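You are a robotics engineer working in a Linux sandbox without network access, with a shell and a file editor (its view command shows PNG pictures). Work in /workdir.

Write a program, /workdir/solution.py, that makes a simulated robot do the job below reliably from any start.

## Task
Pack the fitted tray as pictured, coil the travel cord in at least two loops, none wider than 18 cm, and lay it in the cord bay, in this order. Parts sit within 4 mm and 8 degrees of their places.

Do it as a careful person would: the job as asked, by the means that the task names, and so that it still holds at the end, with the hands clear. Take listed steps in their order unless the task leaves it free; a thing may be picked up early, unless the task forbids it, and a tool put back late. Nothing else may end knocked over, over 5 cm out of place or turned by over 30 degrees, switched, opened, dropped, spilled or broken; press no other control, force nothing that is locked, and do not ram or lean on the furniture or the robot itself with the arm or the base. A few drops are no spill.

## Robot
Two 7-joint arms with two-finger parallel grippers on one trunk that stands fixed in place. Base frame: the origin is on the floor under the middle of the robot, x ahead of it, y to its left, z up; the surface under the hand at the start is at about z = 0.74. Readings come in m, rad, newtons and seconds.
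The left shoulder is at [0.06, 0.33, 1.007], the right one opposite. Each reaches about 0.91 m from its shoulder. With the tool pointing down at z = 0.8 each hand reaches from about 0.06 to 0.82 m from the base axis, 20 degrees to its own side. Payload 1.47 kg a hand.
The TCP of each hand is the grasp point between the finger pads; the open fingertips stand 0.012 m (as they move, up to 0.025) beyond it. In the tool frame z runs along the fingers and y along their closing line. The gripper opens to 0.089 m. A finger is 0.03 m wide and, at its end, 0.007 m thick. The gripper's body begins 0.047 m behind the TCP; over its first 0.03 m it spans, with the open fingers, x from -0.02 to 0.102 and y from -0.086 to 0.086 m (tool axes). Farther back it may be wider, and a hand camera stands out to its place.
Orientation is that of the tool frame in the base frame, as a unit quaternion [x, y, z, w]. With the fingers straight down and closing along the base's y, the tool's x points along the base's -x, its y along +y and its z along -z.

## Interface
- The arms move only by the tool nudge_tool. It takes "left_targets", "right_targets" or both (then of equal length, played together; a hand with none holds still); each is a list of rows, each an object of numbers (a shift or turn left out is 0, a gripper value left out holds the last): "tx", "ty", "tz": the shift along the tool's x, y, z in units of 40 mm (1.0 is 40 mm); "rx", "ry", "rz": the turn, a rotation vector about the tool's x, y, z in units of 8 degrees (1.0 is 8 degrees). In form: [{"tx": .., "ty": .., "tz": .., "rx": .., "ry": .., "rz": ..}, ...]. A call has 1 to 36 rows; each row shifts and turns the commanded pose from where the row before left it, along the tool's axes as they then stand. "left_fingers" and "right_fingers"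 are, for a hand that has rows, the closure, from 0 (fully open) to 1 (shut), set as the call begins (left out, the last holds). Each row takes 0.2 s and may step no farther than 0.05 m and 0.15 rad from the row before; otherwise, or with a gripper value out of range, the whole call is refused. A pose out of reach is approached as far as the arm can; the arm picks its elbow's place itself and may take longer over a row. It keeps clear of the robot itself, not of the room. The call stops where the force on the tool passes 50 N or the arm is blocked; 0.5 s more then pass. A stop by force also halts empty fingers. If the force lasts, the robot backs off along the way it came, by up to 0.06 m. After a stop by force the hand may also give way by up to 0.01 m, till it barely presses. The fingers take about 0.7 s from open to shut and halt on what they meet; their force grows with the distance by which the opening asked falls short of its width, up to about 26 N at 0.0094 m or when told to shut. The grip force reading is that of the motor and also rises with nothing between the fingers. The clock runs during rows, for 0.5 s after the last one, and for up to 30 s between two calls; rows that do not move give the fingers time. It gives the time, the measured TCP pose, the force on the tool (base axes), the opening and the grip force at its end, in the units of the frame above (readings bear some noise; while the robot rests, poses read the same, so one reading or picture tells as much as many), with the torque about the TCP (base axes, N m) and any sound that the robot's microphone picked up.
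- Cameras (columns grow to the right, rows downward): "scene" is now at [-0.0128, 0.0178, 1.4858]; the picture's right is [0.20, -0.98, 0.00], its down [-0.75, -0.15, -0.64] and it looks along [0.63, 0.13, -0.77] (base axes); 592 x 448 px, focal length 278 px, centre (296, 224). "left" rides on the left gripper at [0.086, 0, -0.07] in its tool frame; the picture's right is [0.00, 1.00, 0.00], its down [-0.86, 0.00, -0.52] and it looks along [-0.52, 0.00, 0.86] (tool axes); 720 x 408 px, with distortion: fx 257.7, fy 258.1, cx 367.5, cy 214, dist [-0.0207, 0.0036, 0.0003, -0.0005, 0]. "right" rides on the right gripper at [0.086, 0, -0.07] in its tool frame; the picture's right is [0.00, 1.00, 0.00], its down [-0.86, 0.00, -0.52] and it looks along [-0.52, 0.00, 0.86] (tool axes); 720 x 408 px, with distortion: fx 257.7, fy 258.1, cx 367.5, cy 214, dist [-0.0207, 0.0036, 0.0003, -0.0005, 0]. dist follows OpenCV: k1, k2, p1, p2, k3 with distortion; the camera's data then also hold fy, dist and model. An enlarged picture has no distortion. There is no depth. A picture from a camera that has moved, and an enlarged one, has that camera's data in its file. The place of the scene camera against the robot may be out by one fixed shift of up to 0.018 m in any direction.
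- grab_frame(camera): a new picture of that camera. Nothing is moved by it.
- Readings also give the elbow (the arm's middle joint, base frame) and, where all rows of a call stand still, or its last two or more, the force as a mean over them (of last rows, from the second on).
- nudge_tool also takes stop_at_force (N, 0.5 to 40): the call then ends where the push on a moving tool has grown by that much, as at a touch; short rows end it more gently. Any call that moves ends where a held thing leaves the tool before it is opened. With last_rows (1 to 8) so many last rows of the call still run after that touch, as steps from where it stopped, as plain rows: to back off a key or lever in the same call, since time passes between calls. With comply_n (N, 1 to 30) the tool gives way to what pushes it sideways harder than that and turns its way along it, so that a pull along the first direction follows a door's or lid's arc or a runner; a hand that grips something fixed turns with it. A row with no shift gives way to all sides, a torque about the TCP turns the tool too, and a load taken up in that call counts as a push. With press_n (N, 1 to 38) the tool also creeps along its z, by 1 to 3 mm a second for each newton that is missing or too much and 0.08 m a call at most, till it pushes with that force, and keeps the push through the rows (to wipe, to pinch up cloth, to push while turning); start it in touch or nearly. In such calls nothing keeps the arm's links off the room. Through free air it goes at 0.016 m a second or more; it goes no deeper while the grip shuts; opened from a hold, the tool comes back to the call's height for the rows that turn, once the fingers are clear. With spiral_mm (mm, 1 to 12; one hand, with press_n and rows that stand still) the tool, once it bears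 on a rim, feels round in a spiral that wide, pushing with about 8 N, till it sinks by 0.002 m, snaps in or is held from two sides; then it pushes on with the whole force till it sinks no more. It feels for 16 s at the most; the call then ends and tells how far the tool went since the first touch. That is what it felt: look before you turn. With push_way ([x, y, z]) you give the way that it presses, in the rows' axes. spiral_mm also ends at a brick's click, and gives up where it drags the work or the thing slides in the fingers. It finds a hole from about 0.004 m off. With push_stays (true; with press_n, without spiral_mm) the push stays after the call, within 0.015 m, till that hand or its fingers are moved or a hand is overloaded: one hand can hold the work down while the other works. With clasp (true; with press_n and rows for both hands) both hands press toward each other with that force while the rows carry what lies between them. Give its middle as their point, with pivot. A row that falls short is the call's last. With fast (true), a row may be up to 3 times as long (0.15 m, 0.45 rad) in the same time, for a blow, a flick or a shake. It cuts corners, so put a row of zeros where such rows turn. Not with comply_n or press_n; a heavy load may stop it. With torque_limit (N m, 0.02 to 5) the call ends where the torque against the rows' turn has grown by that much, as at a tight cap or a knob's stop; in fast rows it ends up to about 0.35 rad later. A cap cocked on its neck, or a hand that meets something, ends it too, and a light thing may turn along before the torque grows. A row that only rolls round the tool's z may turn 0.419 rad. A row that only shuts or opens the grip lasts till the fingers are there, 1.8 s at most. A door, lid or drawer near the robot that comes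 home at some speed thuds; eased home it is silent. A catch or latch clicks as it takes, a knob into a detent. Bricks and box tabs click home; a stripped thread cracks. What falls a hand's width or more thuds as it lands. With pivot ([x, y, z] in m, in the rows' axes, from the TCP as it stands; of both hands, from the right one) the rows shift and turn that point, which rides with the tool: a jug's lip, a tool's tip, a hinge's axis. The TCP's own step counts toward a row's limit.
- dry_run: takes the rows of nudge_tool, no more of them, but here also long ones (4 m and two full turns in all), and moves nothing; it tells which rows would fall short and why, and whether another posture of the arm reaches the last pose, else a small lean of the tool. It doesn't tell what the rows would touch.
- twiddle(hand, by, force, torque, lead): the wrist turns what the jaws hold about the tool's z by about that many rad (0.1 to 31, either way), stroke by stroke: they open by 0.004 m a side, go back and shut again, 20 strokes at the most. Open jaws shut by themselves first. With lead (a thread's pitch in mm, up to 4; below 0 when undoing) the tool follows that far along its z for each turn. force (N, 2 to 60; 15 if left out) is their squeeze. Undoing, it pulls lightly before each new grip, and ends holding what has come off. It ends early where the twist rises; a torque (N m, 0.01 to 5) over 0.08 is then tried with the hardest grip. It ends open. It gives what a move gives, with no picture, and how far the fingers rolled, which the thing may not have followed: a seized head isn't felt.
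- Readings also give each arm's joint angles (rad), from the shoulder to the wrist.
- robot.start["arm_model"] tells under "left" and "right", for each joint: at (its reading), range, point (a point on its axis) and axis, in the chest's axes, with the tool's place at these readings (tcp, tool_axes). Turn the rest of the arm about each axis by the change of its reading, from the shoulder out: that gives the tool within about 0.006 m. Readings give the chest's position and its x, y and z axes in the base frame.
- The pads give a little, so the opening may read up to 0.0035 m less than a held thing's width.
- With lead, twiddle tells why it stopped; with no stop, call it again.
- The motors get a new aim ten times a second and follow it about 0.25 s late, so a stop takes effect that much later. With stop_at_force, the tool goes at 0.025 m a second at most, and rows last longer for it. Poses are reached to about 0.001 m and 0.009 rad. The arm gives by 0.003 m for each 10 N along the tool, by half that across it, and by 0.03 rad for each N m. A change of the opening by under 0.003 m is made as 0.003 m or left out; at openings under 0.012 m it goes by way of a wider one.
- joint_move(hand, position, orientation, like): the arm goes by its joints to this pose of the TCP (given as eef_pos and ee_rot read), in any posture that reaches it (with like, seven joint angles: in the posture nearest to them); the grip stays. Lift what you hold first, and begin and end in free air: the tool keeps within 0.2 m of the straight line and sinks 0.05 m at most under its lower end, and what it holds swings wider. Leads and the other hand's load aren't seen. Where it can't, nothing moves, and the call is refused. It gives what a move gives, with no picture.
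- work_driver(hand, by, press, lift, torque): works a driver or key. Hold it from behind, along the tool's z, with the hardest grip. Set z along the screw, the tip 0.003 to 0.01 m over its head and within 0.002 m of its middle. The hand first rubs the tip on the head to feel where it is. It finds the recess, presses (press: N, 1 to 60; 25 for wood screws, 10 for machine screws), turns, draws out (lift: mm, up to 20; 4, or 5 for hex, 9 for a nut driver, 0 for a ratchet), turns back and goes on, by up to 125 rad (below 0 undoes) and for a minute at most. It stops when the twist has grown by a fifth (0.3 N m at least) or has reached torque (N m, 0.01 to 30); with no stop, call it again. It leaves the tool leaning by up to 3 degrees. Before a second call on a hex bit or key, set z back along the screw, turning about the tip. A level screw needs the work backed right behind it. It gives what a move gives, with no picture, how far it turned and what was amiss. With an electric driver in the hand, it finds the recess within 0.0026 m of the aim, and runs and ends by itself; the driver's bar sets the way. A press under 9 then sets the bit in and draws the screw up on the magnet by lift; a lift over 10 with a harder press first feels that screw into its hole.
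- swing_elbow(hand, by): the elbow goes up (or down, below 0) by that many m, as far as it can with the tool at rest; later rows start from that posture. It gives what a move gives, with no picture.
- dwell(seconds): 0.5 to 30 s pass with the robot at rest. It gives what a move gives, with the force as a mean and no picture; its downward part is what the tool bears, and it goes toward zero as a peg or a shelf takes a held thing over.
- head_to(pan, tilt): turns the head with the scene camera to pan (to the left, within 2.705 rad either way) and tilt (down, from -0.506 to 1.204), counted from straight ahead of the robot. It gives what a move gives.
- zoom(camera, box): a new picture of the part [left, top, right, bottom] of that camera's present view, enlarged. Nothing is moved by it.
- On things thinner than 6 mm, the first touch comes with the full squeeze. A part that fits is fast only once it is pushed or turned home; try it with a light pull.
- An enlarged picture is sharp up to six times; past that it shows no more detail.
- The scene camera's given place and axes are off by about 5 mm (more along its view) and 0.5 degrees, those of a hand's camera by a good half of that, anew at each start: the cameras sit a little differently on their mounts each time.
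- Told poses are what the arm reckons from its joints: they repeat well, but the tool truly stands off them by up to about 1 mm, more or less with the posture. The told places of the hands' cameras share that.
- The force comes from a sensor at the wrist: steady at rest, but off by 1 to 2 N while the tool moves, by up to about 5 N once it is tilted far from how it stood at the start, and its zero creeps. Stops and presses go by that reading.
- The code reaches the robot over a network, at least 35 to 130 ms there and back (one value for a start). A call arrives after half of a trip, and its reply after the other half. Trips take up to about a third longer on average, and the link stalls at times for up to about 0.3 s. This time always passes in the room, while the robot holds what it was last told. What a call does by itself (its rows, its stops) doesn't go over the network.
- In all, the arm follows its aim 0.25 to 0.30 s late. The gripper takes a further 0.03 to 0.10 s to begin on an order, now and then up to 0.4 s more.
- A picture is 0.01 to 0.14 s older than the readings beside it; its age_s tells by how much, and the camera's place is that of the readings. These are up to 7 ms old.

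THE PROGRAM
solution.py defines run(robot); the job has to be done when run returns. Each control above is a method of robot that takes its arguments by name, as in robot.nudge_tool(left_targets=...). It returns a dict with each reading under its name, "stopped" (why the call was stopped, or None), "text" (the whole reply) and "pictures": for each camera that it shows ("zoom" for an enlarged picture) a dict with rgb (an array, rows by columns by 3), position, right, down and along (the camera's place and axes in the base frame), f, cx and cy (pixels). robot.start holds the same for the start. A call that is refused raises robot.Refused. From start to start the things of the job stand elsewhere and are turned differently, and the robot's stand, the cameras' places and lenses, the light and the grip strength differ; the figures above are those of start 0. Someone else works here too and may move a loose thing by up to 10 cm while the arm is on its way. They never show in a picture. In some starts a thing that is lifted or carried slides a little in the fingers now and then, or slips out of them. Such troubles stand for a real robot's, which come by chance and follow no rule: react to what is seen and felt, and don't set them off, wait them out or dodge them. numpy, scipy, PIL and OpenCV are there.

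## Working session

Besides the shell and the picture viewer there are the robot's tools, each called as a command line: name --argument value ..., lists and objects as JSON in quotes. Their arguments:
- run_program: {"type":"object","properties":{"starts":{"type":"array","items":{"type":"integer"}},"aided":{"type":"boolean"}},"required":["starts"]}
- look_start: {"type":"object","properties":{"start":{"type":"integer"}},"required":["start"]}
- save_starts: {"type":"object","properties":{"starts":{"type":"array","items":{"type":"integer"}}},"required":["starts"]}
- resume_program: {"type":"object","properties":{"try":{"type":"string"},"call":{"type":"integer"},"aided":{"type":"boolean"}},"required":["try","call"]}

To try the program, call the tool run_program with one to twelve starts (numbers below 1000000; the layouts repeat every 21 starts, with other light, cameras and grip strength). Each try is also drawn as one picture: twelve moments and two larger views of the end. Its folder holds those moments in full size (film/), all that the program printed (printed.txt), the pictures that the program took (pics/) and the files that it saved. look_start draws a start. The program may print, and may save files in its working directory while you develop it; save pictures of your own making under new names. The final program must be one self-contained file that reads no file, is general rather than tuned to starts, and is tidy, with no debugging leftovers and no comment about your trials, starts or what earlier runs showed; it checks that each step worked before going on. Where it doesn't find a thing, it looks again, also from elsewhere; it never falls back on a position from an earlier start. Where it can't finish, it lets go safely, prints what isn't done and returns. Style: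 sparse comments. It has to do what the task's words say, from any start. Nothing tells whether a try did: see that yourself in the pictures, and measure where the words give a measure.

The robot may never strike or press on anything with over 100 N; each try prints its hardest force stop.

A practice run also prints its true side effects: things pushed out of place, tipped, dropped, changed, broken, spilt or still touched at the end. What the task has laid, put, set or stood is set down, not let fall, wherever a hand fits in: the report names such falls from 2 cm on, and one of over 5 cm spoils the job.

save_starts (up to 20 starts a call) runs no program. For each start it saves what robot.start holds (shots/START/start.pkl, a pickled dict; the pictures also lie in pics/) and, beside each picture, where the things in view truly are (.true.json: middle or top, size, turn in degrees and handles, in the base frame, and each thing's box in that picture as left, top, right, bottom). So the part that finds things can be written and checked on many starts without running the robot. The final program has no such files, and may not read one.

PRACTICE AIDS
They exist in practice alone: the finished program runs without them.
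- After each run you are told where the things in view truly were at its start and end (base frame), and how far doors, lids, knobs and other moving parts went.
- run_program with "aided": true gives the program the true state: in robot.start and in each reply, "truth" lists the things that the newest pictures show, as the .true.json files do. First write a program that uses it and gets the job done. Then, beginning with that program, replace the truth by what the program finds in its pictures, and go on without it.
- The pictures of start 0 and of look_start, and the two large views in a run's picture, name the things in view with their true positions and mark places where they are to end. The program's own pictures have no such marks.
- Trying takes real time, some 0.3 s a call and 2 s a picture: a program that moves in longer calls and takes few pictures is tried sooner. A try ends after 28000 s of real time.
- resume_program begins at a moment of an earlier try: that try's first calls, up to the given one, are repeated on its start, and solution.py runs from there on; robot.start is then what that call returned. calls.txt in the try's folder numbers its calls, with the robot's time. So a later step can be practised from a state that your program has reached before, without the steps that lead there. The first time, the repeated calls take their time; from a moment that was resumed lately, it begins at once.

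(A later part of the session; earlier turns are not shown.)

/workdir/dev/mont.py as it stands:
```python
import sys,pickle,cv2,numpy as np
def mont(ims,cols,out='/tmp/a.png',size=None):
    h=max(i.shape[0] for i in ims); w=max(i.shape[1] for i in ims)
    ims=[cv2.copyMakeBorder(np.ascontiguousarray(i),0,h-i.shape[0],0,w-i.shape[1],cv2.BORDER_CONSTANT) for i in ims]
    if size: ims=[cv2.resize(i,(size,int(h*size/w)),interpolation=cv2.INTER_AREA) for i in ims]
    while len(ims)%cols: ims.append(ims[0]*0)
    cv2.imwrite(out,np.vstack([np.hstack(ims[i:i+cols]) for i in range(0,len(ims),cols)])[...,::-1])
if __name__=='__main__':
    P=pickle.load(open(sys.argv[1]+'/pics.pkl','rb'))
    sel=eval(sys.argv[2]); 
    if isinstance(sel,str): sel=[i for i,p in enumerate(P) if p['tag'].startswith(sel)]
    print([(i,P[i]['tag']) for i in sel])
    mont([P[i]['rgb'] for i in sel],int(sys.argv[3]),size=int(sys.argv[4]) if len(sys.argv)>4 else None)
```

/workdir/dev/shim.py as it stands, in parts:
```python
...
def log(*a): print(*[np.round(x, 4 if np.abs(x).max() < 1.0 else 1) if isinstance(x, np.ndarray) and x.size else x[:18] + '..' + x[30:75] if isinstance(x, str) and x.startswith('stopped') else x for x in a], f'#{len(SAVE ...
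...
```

```bash
cd /workdir; cat dev/src/20_view.py dev/src/30_fit.py dev/src/60_trace.py dev/shim.py dev/e_all.py dev/mk.sh; sed -n 1,200p dev/src/35_tray.py
```

```text
# ---------------------------------------------------------------- pictures

CAMERA_AT = vec(0.086, 0, -0.07)
CAMERA_AXES = turn(rotvec(np.array([[0, 1, 0], [-0.8565, 0, -0.5161], [-0.5161, 0, 0.8565]]).T))


def box_points(x, y, z):
    return np.array(list(itertools.product(x, y, z)), float)


def gripper_pieces(gap):
    """Convex pieces that cover the gripper, in tool axes."""
    tip, half = tip_depth(gap), gap / 2
    pieces = [box_points((-0.02, 0.03), (-0.06, 0.06), (-0.065, -0.047))]
    for sign in (-1, 1):
        pad = box_points((-0.016, 0.016), (half - 0.001, half + 0.008), (tip - 0.045, tip + 0.001))
        back = box_points((-0.016, 0.016), (half, half + 0.017), (tip - 0.045, tip - 0.02))
        lever = box_points((-0.016, 0.018), (0.005, half * 0.6 + 0.055), (-0.06, -0.05))
        pieces += [np.r_[pad, back] * [1, sign, 1], np.r_[back[::2], lever] * [1, sign, 1]]
    return pieces


class View:
    """A picture of a hand camera with its place; mount is that hand's correction."""

    def __init__(self, picture, tcp, gap, mount, tint=None):
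        self.rgb = cv2.GaussianBlur(np.asarray(picture["rgb"], np.float32), (0, 0), 0.7)
        self.f, self.centre = picture["f"], vec(picture["cx"], picture["cy"]) - 0.5
        self.told = turn(rotvec(np.array([picture["right"], picture["down"], picture["along"]]).T))
        self.tcp, self.gap, self.tool = tcp, gap, self.told @ CAMERA_AXES.T
        self.tint, self.paints = tint, None
        self.place(mount)

    def place(self, mount):
        self.p = self.tcp + self.tool @ CAMERA_AT + self.told @ mount[:3]
        self.axes = self.told @ turn(mount[3:])

    def project(self, X):
        c = (X - self.p) @ self.axes
        return self.centre + self.f * c[..., :2] / np.maximum(c[..., 2:], 1e-3)

    def scale(self, X):
        """Pixels per metre at this point."""
        return self.f / np.linalg.norm(X - self.p)

    def on_plane(self, uv, z):
        ray = np.concatenate([(uv - self.centre) / self.f, np.ones_like(uv[..., :1])], -1) @ self.axes.T
        return self.p + ray * (z - self.p[2]) / np.minimum(ray[..., 2:], -1e-3)

    def cover(self, pieces):
        mask = np.zeros(self.rgb.shape[:2], np.uint8)
        for piece in pieces:
            hull = cv2.convexHull(np.clip(self.project(piece), -2e4, 2e4).astype(np.float32))
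            cv2.fillConvexPoly(mask, (hull * 8).round().astype(np.int32), 1, shift=3)
        return mask > 0

    def gripper(self):
        return self.cover([self.tcp + piece @ self.tool.T for piece in gripper_pieces(self.gap)])


def sample(image, uv, outside=np.nan):
    """Interpolated values of an image at any array of pixel places."""
    flat = np.asarray(uv, np.float32).reshape(-1, 2)
    grid = np.r_[flat, np.zeros((-len(flat) % 1024, 2), np.float32)].reshape(-1, 1024, 2)
    values = cv2.remap(image, grid, None, cv2.INTER_LINEAR, borderMode=cv2.BORDER_CONSTANT,
                       borderValue=(outside,) * 4)
    return values.reshape(-1, *image.shape[2:])[:len(flat)].reshape(*uv.shape[:-1], *image.shape[2:])


def disc(radius):
    return cv2.getStructuringElement(cv2.MORPH_ELLIPSE, (2 * int(round(radius)) + 1,) * 2)


def viewpoint(eye, target, facing=0.0):
    """The tool pose at which its camera looks from eye at target, the picture's top toward facing."""
    along = unit(target - eye)
    right = unit(np.cross(along, yawed(facing)[:, 0] + 0.3 * UP))
    R = np.array([right, np.cross(along, right), along]).T @ CAMERA_AXES.T
    return eye - R @ CAMERA_AT, R


# ---------------------------------------------------------------- fitting models to edges

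def find_edges(image, uv, normals, reach, falling=False):
    """Distance along each normal to the nearest clear edge (bright to dark if falling), else NaN."""
    steps = np.arange(-reach - 1, reach + 1.1, 0.5)
    profile = sample(image, uv[:, None] + steps[:, None] * normals[:, None])
    slope = profile[:, :-2] - profile[:, 2:]
    slope = slope if falling else np.linalg.norm(slope, axis=2) / 1.7
    hidden, slope = np.isnan(slope).any(1), np.nan_to_num(slope)
    peaks = np.where((slope[:, 1:-1] >= slope[:, :-2]) & (slope[:, 1:-1] >= slope[:, 2:]), slope[:, 1:-1], 0)
    i = (np.sqrt(peaks.clip(0)) * np.exp(-0.5 * (steps[2:-2] / reach) ** 2)).argmax(1)
    a, b, c = (slope[np.arange(len(uv)), i + k] for k in range(3))
    offset = steps[i + 2] + 0.25 * np.clip((a - c) / (a - 2 * b + c - 1e-9), -1, 1)
    return np.where((peaks[np.arange(len(uv)), i] > 2) & ~hidden, offset, np.nan)


def settle(guess, spread, gather, reaches):
    """Robust fit; gather(x, reach) finds edges and gives their distances as a function of x.

    Gives the parameters and the share of the visible edge points that agree with them."""
    guess, spread = np.array(guess, float), np.array(spread, float)
    x, error = guess, np.zeros(0)
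    for reach in reaches:
        distances = gather(x, reach)
        error = distances(x)
        J = np.array([distances(x + 1e-5 * e) - error for e in np.eye(len(x))]).T / 1e-5
        found, step = ~np.isnan(error), np.zeros(len(x))
        J, r = J[found], error[found]
        for scale in np.geomspace(reach, max(0.5, reach / 6), 6):
            w = 0.3 / (1 + ((r + J @ step) / scale) ** 2) / max(1, reach / 3) ** 2
            step = -np.linalg.solve((J.T * w) @ J + np.diag(spread ** -2), J.T @ (w * r) + (x - guess) / spread ** 2)
        x = x + step
        error[found] += J @ step
    return x, (np.abs(error) < 1.2).sum() / max(len(error), 30)


def masked(view, pieces=()):
    """The picture with the gripper and these pieces blanked out."""
    image = view.rgb.copy()
    image[view.gripper() | view.cover(pieces)] = np.nan
    return image


# ---------------------------------------------------------------- tracing the cord

CORD_LENGTH = 1.10
CORD_STEP = 0.01
UNSEEN = 0.45
# A search's breadth, the price of a bend, the sharpest bend, the price of height, and its box in the tray's frame.
Search = collections.namedtuple("Search", "beam stiffness bends weight box")
LOOSE = Search(1200, 2.0, 4, 3.5, vec((-0.5, -0.9, 0), (0.3, 0.5, 0.79)))
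LIFTED = Search(2500, 2.0, 4, 0.5, vec((-0.5, -0.9, 0), (0.3, 0.5, 0.815)))
COILED = Search(1200, 0.8, 6, 0.5, vec((-0.125, -0.188, 0), (0.047, 0.01, 0.795)))


def cord_evidence(view):
    """Per pixel: 1 on thin black lines, about a half where it cannot be told, else 0."""
    grey = view.rgb.mean(2)
    width = view.f * 0.005 / max(view.p[2] - FLOOR, 0.1)
    ground = cv2.morphologyEx(grey, cv2.MORPH_CLOSE, disc(2.2 * width))
    level = np.median(grey)
    black = np.clip((0.72 - grey / level) / 0.36, 0, 1)
    thin = np.clip((0.85 - grey / (ground + 1)) / 0.45, 0, 1)
    evidence = black * np.maximum(thin, UNSEEN)
    evidence[view.gripper()] = UNSEEN
    return cv2.GaussianBlur(evidence.astype(np.float32), (0, 0), 0.25 * width)


def trace_cord(views, root, way, tray, search, length=CORD_LENGTH):
    """The cord's middle line from its root on, by a beam search over all views; with its support."""
    maps, beam = [cord_evidence(view) for view in views], search.beam
    widths = [view.f * 0.0035 / (view.p[2] - FLOOR) for view in views]
    bends = np.array(list(itertools.product(np.arange(-search.bends, search.bends + 1) * 0.09, np.arange(-2, 3) * 0.11)))
    shifts = box_points(*[np.arange(-3, 4) * 0.002] * 3)
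    paths = (root + shifts)[:, None]
    angles = np.tile([heading(way), np.arcsin(way[2])], (len(paths), 1))
    last, cost, support = np.zeros((len(paths), 2)), 2e4 * (shifts ** 2).sum(1), np.zeros((len(paths), 0))
    for _ in range(int(round(length / CORD_STEP))):
        a = angles[:, None] + bends
        step = CORD_STEP * np.stack([np.cos(a[..., 0]) * np.cos(a[..., 1]),
                                     np.sin(a[..., 0]) * np.cos(a[..., 1]), np.sin(a[..., 1])], -1)
        ends = paths[:, -1, None] + step
        seen = np.array([sample(m, v.project(np.stack([ends, ends - step / 2])), UNSEEN).mean(0)
                         for m, v in zip(maps, views)])
        at = to_tray(tray, ends)
        height = at[..., 2] - np.where((np.abs(at[..., :2]) < TRAY_HALF).all(-1), FLOOR, TABLE) - 0.0025
        prior = (cost[:, None] + search.stiffness * ((bends ** 2).sum(1) + ((bends - last[:, None]) ** 2).sum(-1))
                 + search.weight * np.abs(height) + 150 * np.maximum(-0.002 - height, 0)
                 + 100 * np.abs(at - np.clip(at, *search.box)).sum(-1))
        picks = np.argsort((prior + 2 * (1 - seen.mean(0))).ravel())[:8 * beam]
        cells = np.c_[ends.reshape(-1, 3)[picks] / [0.002, 0.002, 0.003], a.reshape(-1, 2)[picks] / 0.15]
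        picks = picks[np.sort(np.unique(cells.round() @ 1009.0 ** np.arange(5), return_index=True)[1])]
        i, j = np.unravel_index(picks[:3 * beam], prior.shape)
        seen = seen[:, i, j]
        if paths.shape[1] > 12:
            for k, view in enumerate(views):  # pixels that the path already explains count less
                old, new = view.project(paths[:, :-10]), view.project(ends[i, j])[:, None]
                near = np.clip(((old[i] - new) ** 2).sum(-1).argmin(1), 1, old.shape[1] - 2)
                along, off = unit(old[i, near + 1] - old[i, near - 1]), new[:, 0] - old[i, near]
                off -= along * np.clip((off * along).sum(1), -2 * widths[k], 2 * widths[k])[:, None]
                seen[k] *= np.clip(np.linalg.norm(off, axis=1) / widths[k], 0.55, 1)
        total = prior[i, j] + 2 * (1 - seen.mean(0))
        keep = np.argsort(total)[:beam]
        i, j, cost = i[keep], j[keep], total[keep]
        paths, angles, last = np.concatenate([paths[i], ends[i, j, None]], 1), a[i, j], bends[j]
        support = np.c_[support[i], seen.mean(0)[keep]]
    return paths[0], support[0]


def headings(cord):
    return np.degrees(np.unwrap(heading(np.gradient(cord, axis=0))))


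def loop_widths(cord):
    """The widths of the whole turns that the cord makes round its middle, counted back from its end."""
    angle = np.unwrap(heading(cord - cord[len(cord) // 5:].mean(0)))
    turns = np.abs(angle - angle[-1]) // (2 * np.pi)
    loops = [cord[turns == n, :2] for n in range(int(turns.max()))]
    return [np.linalg.norm(loop[:, None] - loop, axis=2).max() for loop in loops]


import pickle
def shim(robot):
    if 'arm_model' not in robot.start:
        r = robot.dwell(seconds=0.5); robot.start.update({k: v for k, v in r.items() if k != 'pictures'})
        robot.start['chest position'] = [0, 0, 0]; robot.start['chest axes'] = np.eye(3); robot.start['arm_model'] = {}
        for h, g in (('left', 1), ('right', -1)):
            y = .33 * g
            robot.start['arm_model'][h] = dict(at=[0] * 7, range=[[-3.05433, 3.05433], [-2.02458, 2.05949], [-3.05433, 3.05433], [-0.05236, 3.15905], [-3.05433, 3.05433], [-1.65806, 3.10669], [-3.05433, 3.05433]],
                 point=[[.06, y, 1.007], [.06, y, 1.007], [.06, y, 1.3], [.1125, y, 1.3], [.035, y, 1.6425], [.035, y, 1.6425], [-.041, y, 1.7395]],
                 axis=[[0, 0, -g], [0, 1., 0]] * 3 + [[0, 0, -g]], tcp=[-.041, y, 1.8893], tool_axes=np.diag([-1., -1, 1]))
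SAVED = []; TAG = ['']
_init = View.__init__
def _keep(self, picture, tcp, gap, mount, tint=None):
    _init(self, picture, tcp, gap, mount, tint); self.n = len(SAVED)
    SAVED.append(dict(picture, tcp=tcp, gap=gap, mount=np.array(mount), tint=tint, tag=TAG[0]))
View.__init__ = _keep
def dump(): pickle.dump(SAVED, open('pics.pkl', 'wb'))
CAL0 = {'left': np.array([-2.0, 0.8, -8.1, 0.7, -0.3, 2.3]) / 1000, 'right': np.array([-3.2, -0.4, 3.5, -0.3, -0.9, -4.3]) / 1000}
np.set_printoptions(precision=4, suppress=True, linewidth=200)
def log(*a): print(*[np.round(x, 4 if np.abs(x).max() < 1.0 else 1) if isinstance(x, np.ndarray) and x.size else x[:18] + '..' + x[30:75] if isinstance(x, str) and x.startswith('stopped') else x for x in a], f'#{len(SAVED)}', file=open('log.txt', 'a'), flush=True)
def keep(b): pickle.dump((b.room.tray, b.room.parts, b.left.mount, b.left.tint, b.right.mount, b.right.tint, b.room.seen, b.room.walls), open('room.pkl', 'wb'))
exec_spy = True
TN={'diffuser':'diffuser bowl','nozzle':'styling nozzle','adapter':'plug adapter','spray':'heat spray','cap':'heat spray cap','brush':'round brush','dryer':'blue travel dryer','plug':'travel dryer plug','tray':'fitted tray'}
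def truth(b, name):
    t = b.link.reading.get('truth') or []; t = t['things'] if isinstance(t, dict) else t
    return next((x for x in t if x['name'] == TN[name]), None)
def spy(b):
    cf = b.confirm
    def confirm(name, views, *a):
        out = cf(name, views, *a); t = truth(b, name)
        if t and not out: log('TRUEAT', name, t['centre'], t['tilt'], t['yaw'])
        return out
    b.confirm = confirm
def keep(b): pickle.dump((b.room.tray, b.room.parts, b.left.mount, b.left.tint, b.right.mount, b.right.tint, b.room.seen, b.room.walls), open('room.pkl', 'wb'))
NCALL = [0]
_call = Link.call
def counted(self, control, **a): NCALL[0] += 1; return _call(self, control, **a)
Link.call = counted
def run(robot):
    import traceback
    shim(robot); b = Coiler(robot); spy(b)
    try:
        b.survey()
        for name in ORDER: b.pack(name)
        keep(b); log('PACKED at call', NCALL[0])
        b.coil()
        b.park(b.left); b.park(b.right)
    except Trouble as t: print('gave up:', t)
    except Exception: print(traceback.format_exc()[-600:])
    finally: dump(); keep(b)
#!/bin/sh
cd /workdir; cat dev/src/*.py dev/shim.py "$@" > solution.py; python3 -m py_compile solution.py
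# ---------------------------------------------------------------- the tray

TRAY_HALF = vec(0.125, 0.188)
RING_TOP = TABLE + 0.0175
RINGS = {"nozzle": (0.090, 0.150, 0.0282), "spray": (0.090, 0.028, 0.0167), "diffuser": (0.010, 0.048, 0.0427)}
RING_WALL = 0.0024


def tray_edges(eye, inner):
    """Points on the tray's level edges, and their bright-to-dark directions, in its own frame."""
    edges = []

    def line(a, b, z, way):
        points = np.linspace([*a, z], [*b, z], int(np.linalg.norm(np.subtract(a, b)) / 0.006))
        edges.append(np.c_[points, np.tile([*way, 0], (len(points), 1))])

    for way in vec([1, 0], [-1, 0], [0, 1], [0, -1]):
        side = way[::-1] * (TRAY_HALF - 0.015)
        z = RIM if inner or eye[:2] @ way < np.abs(way) @ TRAY_HALF else TABLE
        line(way * TRAY_HALF - side, way * TRAY_HALF + side, z, way)
        if inner:
            middle, side = vec(0.090, 0.085) + way * [0.0211, 0.0242], way[::-1] * 0.017
            line(middle - side, middle + side, RING_TOP, way)
    if inner:
        for sign in (-1, 1):
            line((0.0452 + sign * 0.0018, -0.17), (0.0452 + sign * 0.0018, -0.02), RIM, (sign, 0))
            line((-0.045, -0.0102 + sign * 0.0018), (0.035, -0.0102 + sign * 0.0018), RIM, (0, sign))
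        for x, y, radius in RINGS.values():
            ways = yawed(np.arange(0, 2 * np.pi, 0.005 / radius))[:, :, 0]
            edges.append(np.c_[vec(x, y, RING_TOP) + radius * ways, -ways])
            edges.append(np.c_[vec(x, y, RING_TOP) + (radius + RING_WALL) * ways, ways])
    return np.split(np.concatenate(edges), 2, axis=1)


def from_tray(tray, points):
    return points @ yawed(tray[2]).T + [tray[0], tray[1], 0]


def to_tray(tray, points):
    return (points - [tray[0], tray[1], 0]) @ yawed(tray[2])


def warmth(image):
    return np.log((image[..., 0] + 4) / (image[..., 2] + 4))


def spot_tray(view):
    """Rough pose (x, y, yaw) of the warm rectangle on the cool table, or None."""
    step = 0.004
    image = warmth(masked(view))
    middle = view.on_plane(view.centre, TABLE) * [1, 1, 0]
    grid = np.mgrid[-100:101, -125:126, 0:1][..., 0].transpose(1, 2, 0) * step + UP * (TABLE + 0.015)
    a, b = np.round(2 * TRAY_HALF / step / 2).astype(int)
    best = (0.08, None)
    for yaw in np.radians(np.arange(-20, 21, 4)):
        points = middle + grid @ yawed(yaw).T
        flat = sample(image, view.project(points))
        known = np.isfinite(flat).astype(np.float32)

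        def mean(top, bottom, left, right):
            kernel = np.zeros((2 * a + 13, 2 * b + 13), np.float32)
            kernel[top:bottom, left:right] = 1
            total, count = (cv2.filter2D(m, -1, kernel, borderType=cv2.BORDER_CONSTANT)
                            for m in (np.nan_to_num(flat), known))
            return np.where(count > 0.25 * kernel.sum(), total / (count + 1), np.nan)

        steps = [mean(6, 12, 6, -6) - mean(0, 6, 6, -6), mean(6, -6, 6, 12) - mean(6, -6, 0, 6),
                 mean(6, -6, -12, -6) - mean(6, -6, -6, None)]
        score = np.nan_to_num(np.prod(np.clip(steps, 0, None), 0) ** (1 / 3))
        i = np.unravel_index(score.argmax(), score.shape)
        if score[i] > best[0]:
            best = (score[i], vec(*points[i][:2], yaw))
    return best[1]


def fit_tray(views, tray, hidden=(), hands=None, reaches=(9, 5, 3, 2, 1.5)):
    """The tray's pose from its edges; with hands (one for each view) their camera mounts are fitted too."""
    images = [masked(view, hidden) for view in views]
    owners = list(dict.fromkeys(hands or []))

    def mount(x):
        for view, hand in zip(views, hands or []):
            view.place(x[3 + 6 * owners.index(hand):][:6])

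    def gather(x, reach):
        mount(x)
        marks = []
        for view, image in zip(views, images):
            image = image[..., 0].copy() if reach < 4 else 100 * warmth(image)
            points, ways = tray_edges(to_tray(x, view.p), reach < 4)
            uv, out, on = (view.project(from_tray(x, points + 1e-4 * d)) for d in (0, ways, np.cross(ways, UP)))
            normals = unit(on - uv)[:, ::-1] * [1, -1]
            normals *= np.sign((normals * (out - uv)).sum(1))[:, None]
            seen = np.isfinite(sample(image, uv))
            uv, normals = uv[seen], normals[seen]
            offsets = find_edges(image, uv, normals, reach * max(1, view.scale(from_tray(x, UP * RIM)) / 800), True)
            marks.append((points[seen], uv + offsets[:, None] * normals, normals))

        def distances(y):
            mount(y)
            return np.concatenate([((view.project(from_tray(y, points)) - uv) * normals).sum(1)
                                   for view, (points, uv, normals) in zip(views, marks)])
        return distances

    x, share = settle(np.concatenate([tray] + [hand.mount for hand in owners]),
                      [0.02, 0.02, 0.05] + [0.004, 0.004, 0.005, 0.006, 0.006, 0.006] * len(owners), gather, reaches)
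    mount(x)
    for i, hand in enumerate(owners):
        hand.mount = x[3 + 6 * i:][:6]
    return x[:3], share
```

```bash
cd /workdir; ls runs | tail -20; ls runs/051_start14; cat runs/051_start14/printed.txt | head -40; grep -n "spray" -A0 runs/051_start14/log.txt | head -5; sed -n '/plan spray/,$p' runs/051_start14/log.txt | cut -c1-200 | head -70
```

```text
048_start11
048_start8
048_start9
049_start8
050_start3
051_start12
051_start13
051_start14
051_start15
051_start16
051_start17
051_start18
051_start19
051_start21
051_start22
051_start23
051_start24
052_start22
053_start22
054_start22
calls.txt
film
film.png
log.txt
pics
pics.pkl
printed.txt
room.pkl
solution.py
the spray slipped out of the fingers
the spray has been moved
the spray has been moved
the spray has been moved
the spray has been moved
the spray has been moved
the fingers met something beside the spray
gave up: the spray is not in its place
5:search spray [ 0.8005 -0.3069  0.74  ] 0.65 #12
--
12:confirm spray [ 0.3084 -0.1731  0.    ] 0.0 0.84 0.74 #16
--
28:confirm spray [-0.452   0.0513  0.    ] 0.0 0.85 0.77 #25
plan spray right 0.74 tilt 24 spin 15 [0.715  0.1381 0.745 ] #43
confirm spray [0.6411 0.6555 0.    ] 0.0 0.68 0.9 #44
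gripped spray right 0.0275 0.028 [ 0.1901  0.8253 -0.4951] 23.6 #44
first [-0.1082  0.2655 -0.8505] [-0.     -0.2666  0.    ] 0.51 #45
LOST spray None 0.0121 [0.7161 0.137  0.7775] #45
refit tray [ 0.3  0.5 -6. ] 0.04 #47
confirm spray [-3.5  1.7  0. ] 0.0 0.02 0.24 #47
TRUEAT spray [0.319, -0.45, 1.031] 27 -8.0 #47
search spray [0.8056 0.0949 0.74  ] 0.34 #47
search spray [0.7963 0.3132 0.74  ] 0.27 #50
search spray [ 0.8028 -0.061   0.74  ] 0.35 #54
search spray [0.6194 0.4115 0.74  ] 0.53 #56
seated? spray [-95.6 273.4  -5. ] 0.0 #56
plan spray left 0.4 tilt 15 spin 30 [0.715  0.1381 0.745 ] #56
confirm spray [-4.2  2.4  0. ] 0.0 0.55 0.52 #57
TRUEAT spray [0.318, -0.45, 1.029] 26 -11.0 #57
confirm spray [-0.1     0.1831  0.    ] 0.0 0.88 0.6 #59
seated? spray [-95.7 273.5  -5. ] 0.0 #59
plan spray left 0.4 tilt 15 spin 30 [0.715  0.1381 0.745 ] #59
confirm spray [ 2.7 -5.2  0. ] 0.0 0.61 0.5 #60
TRUEAT spray [0.318, -0.45, 1.029] 25 -11.0 #60
confirm spray [ 0.0745 -0.2172  0.    ] 0.0 0.88 0.61 #62
seated? spray [-95.7 273.3  -5. ] 0.0 #62
plan spray left 0.4 tilt 15 spin 30 [0.715  0.1381 0.745 ] #62
confirm spray [-3.4  2.6  0. ] 0.0 0.56 0.47 #63
TRUEAT spray [0.318, -0.45, 1.029] 25 -11.0 #63
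confirm spray [ 0.1883 -0.0622  0.    ] 0.0 0.88 0.61 #65
seated? spray [-95.5 273.3  -5. ] 0.0 #65
plan spray left 0.4 tilt 15 spin 30 [0.715  0.1381 0.745 ] #65
confirm spray [ 2.8 -4.9  0. ] 0.0 0.61 0.51 #66
TRUEAT spray [0.318, -0.45, 1.028] 25 -11.0 #66
confirm spray [-0.0666  0.3052  0.    ] 0.0 0.88 0.55 #68
TRUEAT spray [0.318, -0.45, 1.029] 25 -11.0 #68
search spray [0.6196 0.4116 0.74  ] 0.49 #68
seated? spray [-95.4 273.4  -5. ] 0.0 #68
plan spray left 0.4 tilt 15 spin 30 [0.715  0.1381 0.745 ] #68
confirm spray [-3.8 -3.8  0. ] 0.0 0.6 0.53 #69
TRUEAT spray [0.318, -0.45, 1.028] 25 -11.0 #69
confirm spray [-0.1938 -0.1987  0.    ] 0.0 0.88 0.59 #71
seated? spray [-95.6 273.2  -5. ] 0.0 #71
plan spray left 0.4 tilt 15 spin 30 [0.715  0.1381 0.745 ] #71
confirm spray [-5.3  1.2  0. ] 0.0 0.54 0.56 #72
```

```bash
cd /workdir; cat runs/051_start12/printed.txt | head -40; sed -n '/plan adapter/,/plan spray/p' runs/051_start12/log.txt | cut -c1-200 | head -90; grep search runs/051_start12/log.txt | head -8
```

```text
the nozzle has been moved
the adapter is nowhere to be seen
the adapter is nowhere to be seen
the adapter is nowhere to be seen
the adapter is nowhere to be seen
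gave up: the plug has been moved
plan adapter right 0.06 tilt 1 spin 20 [ 0.5866 -0.0384  0.745 ] #91
confirm adapter [-0.1078  0.1757  0.    ] 1.3 0.97 0.99 #92
gripped adapter right 0.0378 0.038 [ 0.2188 -0.7356 -0.4433] 27.6 #92
first [-2.3 -0.1  1.7] [ 0.  -2.9  0. ] 0.8 #93
carried None lift 0.027 0.0378 [ 0.6 -0.8 -0.3] #93
second [ 0.2851 -0.2561 -0.7854] [-0.     -0.4099  0.    ] 0.45 #94
down [ 0.4258 -0.2028 -0.0998] [ 0.6 -0.3  0.4] #94
refit tray [-0.   1.  -3.5] 0.85 #96
confirm adapter [0.3379 0.1628 0.    ] 0.5 0.69 1.0 #96
seated? adapter [-128.5 -183.9    0. ] 0.5 #96
plan adapter left 0.21 tilt 15 spin -1 [0.7154 0.1456 0.745 ] #96
confirm adapter [-0.0087 -0.2543  0.    ] -0.0 0.62 0.99 #97
gripped adapter left 0.032 0.032 [-0.3945 -0.3784 -0.2598] 28.1 #97
first [ 0.7483  0.2475 -0.5679] [-0.   1.2  0. ] 0.4 #98
carried None lift 0.053 0.032 [ 0.5 -0.5 -1. ] #98
second [-1.4  0.1  0.9] [0.  1.8 0. ] 0.66 #99
down [0.5776 0.1651 0.2009] [ 0.3 -0.4 -0.1] #99
refit tray [-0.3 -1.1  1.8] 0.76 #101
confirm adapter [ 0.1652 -0.2953  0.    ] 0.2 0.71 1.0 #101
seated? adapter [0.6518 0.6326 0.    ] 0.1 #101
confirm spray [0.2956 0.0638 0.    ] 0.0 0.85 0.95 #105
confirm cap [ 0.0676 -0.0922  0.    ] 0.0 0.94 0.9 #105
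confirm brush [ 0.2348 -0.2449  0.    ] 0.0 0.85 0.81 #105
seated? spray [-142.2 -470.2   -5. ] 0.0 #105
plan spray right 0.17 tilt 1 spin 0 [ 0.5861 -0.0384  0.745 ] #105
search diffuser [ 0.6199 -0.2737  0.74  ] 0.79 #12
search nozzle [ 0.8334 -0.2308  0.74  ] 0.68 #12
search adapter [ 0.8139 -0.0827  0.74  ] 0.37 #12
search spray [ 0.5724 -0.3825  0.74  ] 0.73 #12
search cap [ 0.6617 -0.1943  0.74  ] 0.8 #12
search brush [ 0.7591 -0.2261  0.74  ] 0.64 #12
search dryer [0.6536 0.4536 0.782 ] 0.59 #12
search nozzle [ 0.8588 -0.3143  0.74  ] 0.7 #30
```

```bash
cd /workdir; sed -n '1,/plan adapter/p' runs/051_start12/log.txt | cut -c1-160 | sed -n '25,90p'; cat dev/cw.py dev/lib.py
```

```text
confirm nozzle [0.0812 0.0895 0.    ] 0.3 0.77 0.85 #25
confirm spray [ 0.3724 -0.111   0.    ] 0.0 0.82 0.93 #25
confirm cap [0.3978 0.2967 0.    ] 0.0 0.94 0.9 #25
confirm brush [ 0.0406 -0.3324  0.    ] 0.1 0.85 0.78 #25
seated? nozzle [ 118.5 -440.7   -5. ] -32.5 #25
plan nozzle right 1.09 tilt 18 spin 2 [ 0.5861 -0.0381  0.745 ] #25
confirm nozzle [ 4.  -1.4  0. ] -1.5 0.04 0.14 #26
TRUEAT nozzle [0.858, -0.314, 0.767] 0 -124.0 #26
confirm nozzle [ 3.8 -3.1  0. ] -1.6 0.0 0.04 #30
TRUEAT nozzle [0.858, -0.314, 0.767] 0 -124.0 #30
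search nozzle [ 0.8588 -0.3143  0.74  ] 0.7 #30
confirm spray [-0.2033  0.1003  0.    ] 0.0 0.8 0.94 #30
confirm cap [-0.2005 -0.087   0.    ] 0.0 0.94 0.86 #30
confirm brush [-0.1388  0.1602  0.    ] -0.0 0.85 0.82 #30
seated? nozzle [ 143.9 -524.3   -5. ] -35.7 #30
plan nozzle right 0.98 tilt 30 spin 66 [ 0.5861 -0.0381  0.745 ] #30
confirm nozzle [-0.126   0.6807  0.    ] 1.0 0.82 0.99 #31
gripped nozzle right 0.0558 0.056 [-0.4644  0.4469  0.2164] 27.7 #31
first [ 0.  -1.1  0.1] [ 0.     -0.3448 -0.    ] 0.8 #32
carried None lift 0.026 0.0558 [ 0.3 -0.4  0.4] #32
second [-1.6  0.2  4.1] [ 0.   2.6 -0. ] 0.5 #33
down [-0.5 -0.2 -3.7] [ 0.1 -0.2  0.8] #33
refit tray [ 0.4  0.7 -1.6] 0.86 #35
confirm nozzle [0.6 1.2 0. ] 0.5 0.57 0.96 #35
seated? nozzle [-128.8 -247.5    0. ] 30.5 #35
plan nozzle left 0.36 tilt 1 spin -31 [0.7155 0.2105 0.745 ] #35
confirm nozzle [-0.6 -1.2  0. ] 0.3 0.79 0.98 #36
gripped nozzle left 0.0554 0.056 [ 0.282   0.3932 -0.574 ] 27.8 #36
first [0.0816 0.3142 0.0967] [ 0.      0.8395 -0.    ] 0.75 #37
carried None lift 0.022 0.0554 [ 0.2 -0.1 -0.3] #37
second [-0.0862 -0.1474  0.0896] [-0.     -0.0025  0.    ] 0.75 #38
down [-0.3283  0.3053 -0.1002] [-0.1 -0.1  0.1] #38
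refit tray [ 0.  -0.9  3.3] 0.77 #40
confirm nozzle [0.1367 0.1932 0.    ] 0.1 0.67 0.99 #40
seated? nozzle [0.6175 0.7979 0.    ] -0.1 #40
search adapter [0.8081 0.124  0.74  ] 0.32 #43
search adapter [ 0.812  -0.0805  0.74  ] 0.38 #47
search adapter [0.8045 0.2807 0.74  ] 0.33 #49
search adapter [0.8089 0.1278 0.74  ] 0.35 #51
search adapter [0.8078 0.1233 0.74  ] 0.33 #54
search adapter [ 0.8104 -0.0866  0.74  ] 0.36 #58
search adapter [0.8036 0.2836 0.74  ] 0.36 #60
search adapter [0.8015 0.1233 0.74  ] 0.37 #62
search adapter [ 0.8195 -0.0978  0.74  ] 0.34 #65
search adapter [ 0.7954 -0.5288  0.74  ] 0.37 #69
search adapter [0.805  0.2807 0.74  ] 0.33 #71
search adapter [0.8042 0.1241 0.74  ] 0.32 #73
search adapter [0.8081 0.121  0.74  ] 0.37 #76
search adapter [ 0.8037 -0.0972  0.74  ] 0.31 #80
search adapter [0.8044 0.2806 0.74  ] 0.35 #82
search adapter [0.8031 0.1212 0.74  ] 0.36 #84
search adapter [ 0.8106 -0.1034  0.74  ] 0.32 #87
search adapter [ 0.4576 -0.3988  0.74  ] 0.57 #91
seated? adapter [-257.6 -543.8   -5. ] -20.1 #91
plan adapter right 0.06 tilt 1 spin 20 [ 0.5866 -0.0384  0.745 ] #91
from lib import *
# cw.py RUN tag i0 i1 [cols] [width]
run,tag=sys.argv[1:3]; d=sorted(__import__('glob').glob(f'/workdir/runs/{run}*'))[0]; P=[p for p in pickle.load(open(d+'/pics.pkl','rb')) if p['tag'] in tag.split(',')][int(sys.argv[3]):int(sys.argv[4])]
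c=int(sys.argv[5]) if len(sys.argv)>5 else 4; w=int(sys.argv[6]) if len(sys.argv)>6 else 450; ims=[cv2.resize(p['rgb'],(w,w*17//30),interpolation=cv2.INTER_AREA) for p in P]
for i,m in enumerate(ims): cv2.putText(m,str(i+int(sys.argv[3])),(5,15),0,.55,(255,255,0),1)
while len(ims)%c: ims.append(ims[0]*0)
cv2.imwrite('/tmp/a.png',np.vstack([np.hstack(ims[i:i+c]) for i in range(0,len(ims),c)])[...,::-1])
import glob as _g, os as _o
for _f in sorted(_g.glob('/workdir/dev/src/*.py')): exec(compile(open(_f).read(), _f, 'exec'))
import pickle, time, sys
from mont import mont
np.set_printoptions(precision=4, suppress=True, linewidth=200)
def load(run, tag=None):
    d = sorted(_g.glob(f'/workdir/runs/{run}*'))[0]; out = []
    for p in pickle.load(open(d + '/pics.pkl', 'rb')):
        if 'mount' in p and (tag is None or p['tag'] == tag):
            v = View(p, p['tcp'], p['gap'], p['mount'], p.get('tint')); v.raw = p; v.tag = p['tag']; out.append(v)
    return out
def dots(v, X, col=(255, 0, 0), im=None, r=1.2):
    im = np.ascontiguousarray(v.raw['rgb']).copy() if im is None else im
    for u in v.project(np.reshape(X, (-1, 3))):
        if np.abs(u).max() < 5e3: cv2.circle(im, tuple(np.round(u * 16).astype(int)), int(r * 16), col, -1, cv2.LINE_AA, 4)
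    return im
def fakestart():
    return pickle.load(open('/workdir/shots/0/start.pkl', 'rb'))
def log(*a): pass
```

View /workdir/runs/051_start14/film.png

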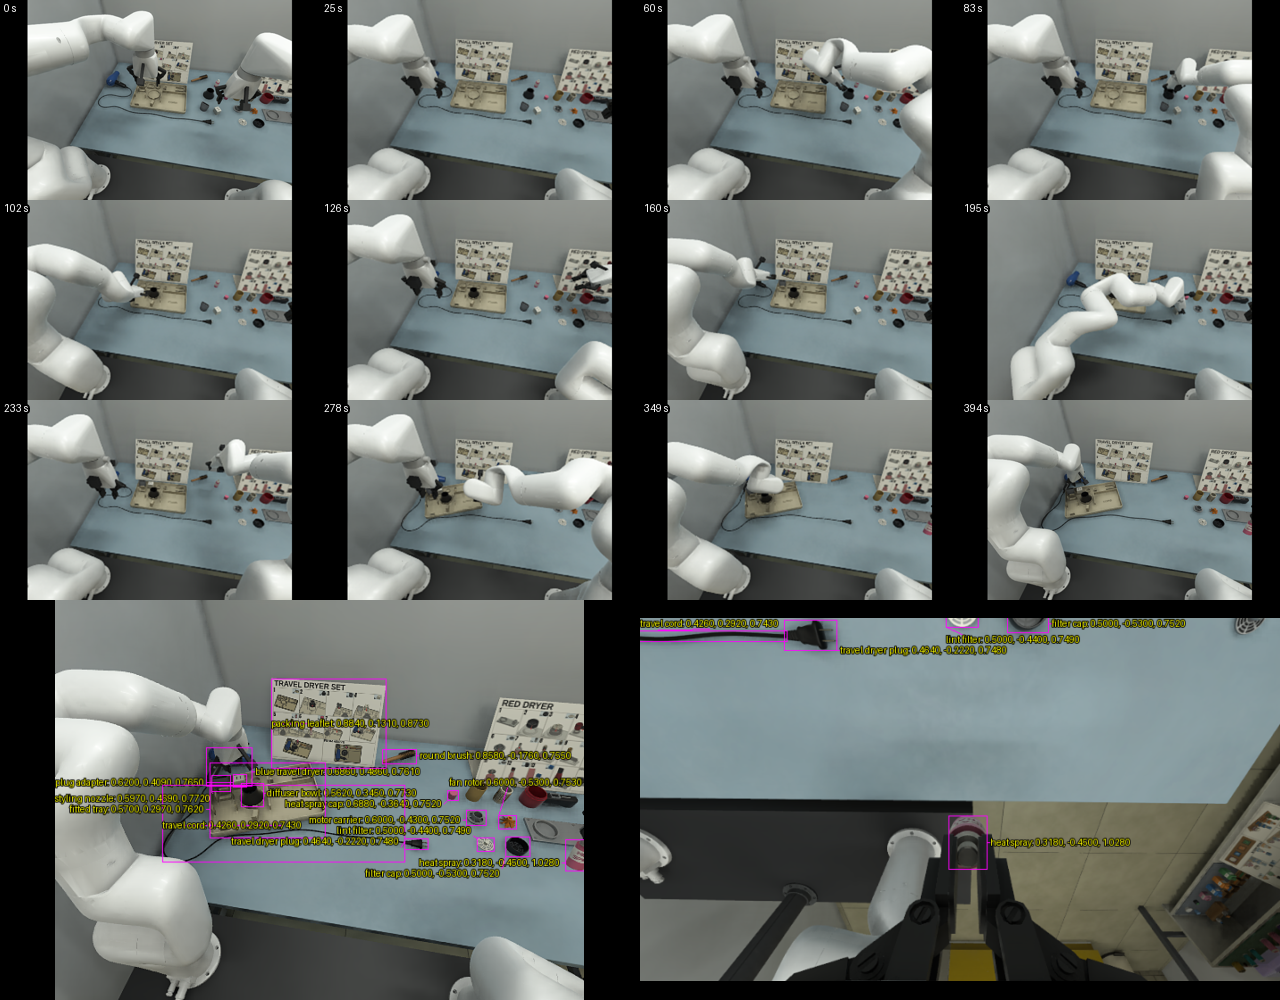

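```bash
cd /workdir; cat > /tmp/sl.py <<'E'
import glob,re,numpy as np
n=0
for f in sorted(glob.glob('runs/0[2-5]*/log.txt')):
    name=None
    for l in open(f):
        if l.startswith('gripped'): name=l.split()[1]; n+=1
        if l.startswith('second'):
            v=[np.array(x.split(),float) for x in re.findall(r'\[([^\]]*)\]',l)]
            if np.linalg.norm(v[0])>4 or abs(v[1][1])>6: print(f[5:17],name,v[0].round(1),v[1][1].round(1),l.split()[-2])
        if l.startswith('LOST'): print(f[5:17],l.strip()[:150])
print(n)
E
python3 /tmp/sl.py; for s in 15 16 19 22 24; do echo == $s; grep -E "^(pinch|touch|lead|coiled)" runs/051_start$s/log.txt | cut -c1-70 | tr '\n' ';'; echo; done; grep -E "^(pinch|touch|lead|coiled)" runs/048_start8/log.txt runs/048_start11/log.txt runs/050_start3/log.txt -h | cut -c1-70 | tr '\n' ';'
```

```text
048_start10/ LOST adapter stopped in row 7 (..the held thing left the tool; the commanded p 0.0 [0.6706 0.0728 0.7797] #51
048_start11/ LOST brush stopped in row 9 (.. the held thing left the tool; the commanded  0.0 [ 0.7533 -0.1224  0.7824] #78
048_start9/l LOST cap stopped in row 7 (.. the held thing left the tool; the commanded  0.0 [ 0.6334 -0.2261  0.7717] #59
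051_start12/ nozzle [-1.6  0.2  4.1] 2.6 0.5
051_start14/ LOST spray None 0.0121 [0.7161 0.137  0.7775] #45
051_start15/ cap [ 5.5  0.6 -1.4] 7.0 0.77
051_start18/ cap [ 5.   0.4 -1.6] 6.6 0.73
051_start19/ diffuser [0.3 0.3 4.5] 2.5 0.41
051_start19/ adapter [-4.8  0.1  4.6] -4.3 0.91
051_start19/ dryer [-0.2 -0.1  4.1] 5.7 0.5
051_start23/ adapter [-4.8  0.1  4.2] -2.9 0.94
190
== 15
touch 0.7396 #90;pinch 0.0048 6.7 #90;pinch 0.0043 27.7 #90;touch 0.7397 #96;pinch 0.0084 17.4 #96;pinch 0.0084 20.6 #96;lead [54.9 34.5 68.9] #98;
== 16
touch 0.7401 #95;pinch 0.0048 4.8 #95;pinch 0.0048 21.9 #95;touch 0.74 #101;pinch 0.0045 28.2 #101;lead [41.7  3.4 13.6] #103;coiled? 0.89 0.45 turns 2.19 [0.1589 0.1623] z 0.766 0.779 [-0.0584 -0;
== 19
touch 0.74 #110;pinch 0.0056 5.2 #110;pinch 0.0048 17.9 #110;pinch 0.0048 21.2 #110;touch 0.7403 #116;pinch 0.0067 14.7 #116;pinch 0.0059 17.3 #116;pinch 0.0081 7.7 #116;pinch 0.0067 16.6 #116;lead [31.8 13.7 64.6] #118;touch 0.7402 #124;pinch 0.0067 10.5 #124;pinch 0.0053 18.5 #124;pinch 0.0059 21.0 #124;lead [ 46.2  -2.3 -21.3] #126;coiled? 0.74 0.1 turns 1.27 [0.157  0.2178] z 0.772 0.796 [-0.0335 -0.;
== 22
touch 0.7398 #90;pinch 0.0043 28.3 #90;touch 0.7394 #96;pinch 0.0052 4.6 #96;pinch 0.0043 27.2 #96;lead [40.6  2.9 10.2] #98;coiled? 0.9 0.52 turns 2.38 [0.1578 0.1558] z 0.765 0.788 [-0.0525 -0.;
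== 24
touch 0.7399 #100;pinch 0.0044 28.3 #100;touch 0.74 #106;pinch 0.0079 22.7 #106;lead [50.3 34.  70.8] #108;
touch 0.74 #105;pinch 0.0049 27.8 #105;touch 0.74 #111;pinch 0.0059 16.1 #111;pinch 0.0051 22.6 #111;lead [56.  31.9 67.2] #113;touch 0.74 #109;pinch 0.0051 5.8 #109;pinch 0.0047 21.6 #109;touch 0.7401 #115;pinch 0.0044 28.0 #115;lead [57.7 29.2 68.5] #117;touch 0.7402 #15;pinch 0.0048 28.2 #15;touch 0.7403 #21;pinch 0.0068 17.8 #21;pinch 0.0064 21.8 #21;lead [24.6  7.8 49.2] #23;touch 0.7401 #29;pinch 0.0044 27.4 #29;lead [28.6  0.5 15. ] #31;
```

```bash
cd /workdir; cat dev/e_s.py dev/e_c1.py dev/mkctx.py dev/t_keys.py dev/sv.py; grep -E "^stroke" runs/051_start19/log.txt | tail -12 | cut -c1-150
```

```text
K=[(-.205,-.09,.84,205,15,15),(-.18,-.10,.89,215,10,28),(-.15,-.11,.915,240,10,32),(-.125,-.115,.92,280,10,38),(-.09,-.115,.915,320,5,38),(-.075,-.115,.90,337,5,30),(-.073,-.12,.86,337,5,18),(-.075,-.145,.815,337,0,8),(-.077,-.152,.777,337)]
LOOKS=(2,3,5,7,8)
def run(robot):
    b = restore(robot); R, L = b.right, b.left; t=b.room.tray*[1,1,0]; TAG[0]='w'
    try:
        key=np.r_[to_tray(b.room.tray,R.p+.022*(R.R[:,2]+UP)),200,15]; b.watch(.02)
        if 0:
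            TAG[0]='low'; p0,R0=L.p,L.R
            for e,f in (((-.24,.15,.90),100),((-.16,.17,.93),75)):
                b.travel(L,*viewpoint(t+e,t+vec(-.17,-.07,.78),np.radians(f))); b.watch(.02); log(L.p,L.read('joint angles'),L.read('elbow'))
            b.travel(L,p0,R0); TAG[0]='w'
        for i,k in enumerate(K):
            b.stroke([key,k],True); key=k
            if i in LOOKS: b.watch(.02)
        for gap in (0.012, 0.018, 0.026): R.fingers(gap)
        R.move(R.p + 0.03 * UP, step=0.004); R.move(R.p + 0.09 * UP)
        print(b.coiled())
    except Trouble as t: print('gave up', t)
    finally: dump(); keep(b)
def run(robot):
    b = restore(robot); R, L = b.right, b.left
    try:
        b.refit_tray(b.tour(R, b.room.tray, RIGHT_TRAY), b.others(None))
        b.coil()
    except Trouble as t: print('gave up', t)
    finally: dump()
import sys,pickle,zlib,base64,numpy as np
d=sys.argv[1]; t=list(pickle.load(open(f'/workdir/runs/{d}/room.pkl','rb'))); t[6]=np.round(t[6],2).astype(np.float16)
open(f'/workdir/dev/ctx_{d}.py','w').write(f'''import zlib, base64
def restore(robot):
    shim(robot); b = Coiler(robot); r = b.room
    r.tray, r.parts, b.left.mount, b.left.tint, b.right.mount, b.right.tint, seen, r.walls = pickle.loads(zlib.decompress(base64.b64decode({base64.b64encode(zlib.compress(pickle.dumps(t),9))!r})))
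    r.seen = seen.astype(np.float32); b.cord_trails = False; return b
def snap(b, tag, box=(130, 150, 430, 377)): SAVED.append(dict(b.link.call('zoom', camera='scene', box=list(box))['pictures']['zoom'], tag=tag))
def leftwatch(b):
    t = b.room.tray * [1, 1, 0]; b.left.fingers(0); b.travel(b.left, *viewpoint(t + vec(-.175, .22, 1.1), t + vec(-.085, -.15, .8), -1.3))
def watchl(b, tag, size=.42):
    TAG[0] = tag; b.left.look(b.room.tray * [1, 1, 0] + vec(-.06, -.12, .8), size)
''')
open(f'/workdir/dev/ctx_{d}.py','a').write('''
def stereo(b, tag, size=.42, eyes=((-.30, .17, 1.05), (-.04, .30, 1.10))):
    t = b.room.tray * [1, 1, 0]; c = t + vec(-.07, -.11, .80); L = b.left; TAG[0] = tag
    P = []
    for e in eyes:
        e = t + e; R = aim(heading(e - c)); P.append((e - R @ CAMERA_AT, R))
    order = sorted(range(len(P)), key=lambda i: np.linalg.norm(P[i][0] - L.p)); n = len(SAVED)
    for i in order:
        if np.linalg.norm(P[i][0] - L.p) > .01: b.travel(L, *P[i])
        L.look(c, size)
    SAVED[n:] = [SAVED[n + order.index(i)] for i in range(len(P))]
''')
from lib import *
class Rb: start=fakestart()
b=Coiler(Rb); K=eval(sys.argv[1]); back=eval(sys.argv[2]) if len(sys.argv)>2 else True
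for tray in ((.625,.11),(.625,.06),(.675,.06),(.675,.11)):
    b.room.tray=vec(*tray,0); ks=[np.r_[k,0,0][:6] for k in K]; q=None; out=[]
    for a,c in zip([ks[0]]+ks,ks):
        worst=0; q4=9
        for k in np.linspace(a,c,5)[1:]:
            p,R=b.pose(k,back); q,m=b.right.chain.inverse(p,R,q,30,.3); worst=max(worst,m[0]); q4=min(q4,q[0,3])
        out.append(f'{worst*1000:.0f}/{q4:.1f}/{np.degrees(np.arccos(-R[2,2]*.99999)):.0f}')
    print(tray,*out,q[0].round(1))
import pickle,cv2,numpy as np,sys,glob
P=pickle.load(open(sorted(glob.glob(f'runs/{sys.argv[1]}*'))[0]+'/pics.pkl','rb')); W=[p for p in P if p['tag']=='w'][-2*int(sys.argv[2]):]; Z=[p for p in P if p['tag']=='z']
f=lambda m,c:cv2.resize((255*(m[int(c[1]*m.shape[0]):int(c[3]*m.shape[0]),int(c[0]*m.shape[1]):int(c[2]*m.shape[1])]/255)**.7).astype(np.uint8),(330,290),interpolation=cv2.INTER_AREA)
a=[f(p['rgb'],(0.05,0,.7,1)) for p in W[::2]]+[f(Z[1]['rgb'],(.2,0,.8,.9))]; b=[f(p['rgb'],(.3,0,.95,1)) for p in W[1::2]]+[f(Z[-1]['rgb'],(.2,0,.85,1))]
cv2.imwrite('/tmp/a.png',np.vstack([np.hstack(a),np.hstack(b)])[...,::-1])
stroke None [ -0.3  -0.2   0.8 244. ] [-0.1288  0.6622 -0.2   ] 0.5 [-0.7 -0.2  1.2  2.8  0.3  0.5 -0.8] 0.026 #106
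stroke None [ -0.2  -0.3   0.9 -85. ] [-0.9972  0.5433  0.2   ] 0.3 [-0.1  0.5  0.5  1.8  2.9 -1.   1.9] 0.0048 #110
stroke None [ -0.2  -0.1   0.8 185. ] [-0.7308 -0.0138  0.1   ] 0.3 [ 0.2  0.3  0.4  2.3 -0.2  0.6  0.7] 0.0048 #110
stroke None [ -0.2  -0.1   0.8 184.9] [ 0.8135 -0.769   0.    ] 0.2 [ 0.3  0.4  0.4  2.2 -0.2  0.6  0.7] 0.0048 #112
stroke None [ -0.2  -0.1   0.8 184.9] [0.3453 0.1426 0.3   ] 0.1 [ 0.3  0.4  0.3  2.1 -0.2  0.6  0.8] 0.0048 #114
stroke None [ -0.2  -0.1   0.8 200. ] [-0.6194 -0.0798  0.4496] 0.5 [ 0.5  0.4  0.3  2.  -0.5  0.9  0.7] 0.0101 #116
stroke None [ -0.2  -0.1   0.8 184.9] [ 0.5713  0.3517 -0.5   ] 0.4 [ 0.3  0.4  0.3  2.1 -0.2  0.7  0.7] 0.0095 #120
stroke None [ -0.2  -0.1   0.8 184.9] [-0.7859 -0.0422 -0.3   ] 0.4 [ 0.4  0.4  0.3  2.1 -0.2  0.6  0.7] 0.0095 #122
stroke None [ -0.2  -0.1   0.8 200. ] [-0.3506 -0.0646 -0.1504] 0.3 [ 0.5  0.4  0.3  2.  -0.5  0.9  0.7] 0.0059 #124
stroke None [ -0.1  -0.2   0.8 285. ] [0.3 1.1 0.5] 0.3 [-0.   0.4  0.5  2.  -0.4  0.6 -1.2] 0.0053 #126
stroke None [ -0.1  -0.1   0.9 340. ] [ 0.2645 -0.3755 -0.7   ] 0.4 [-0.1  0.6  0.7  1.6 -0.4  1.  -2.1] 0.0053 #128
stroke None [ -0.1  -0.2   0.8 348. ] [ 0.1379  0.5245 -0.2   ] 0.1 [-0.1  0.7  0.6  1.7 -0.5  0.9 -2.2] 0.0048 #130
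```

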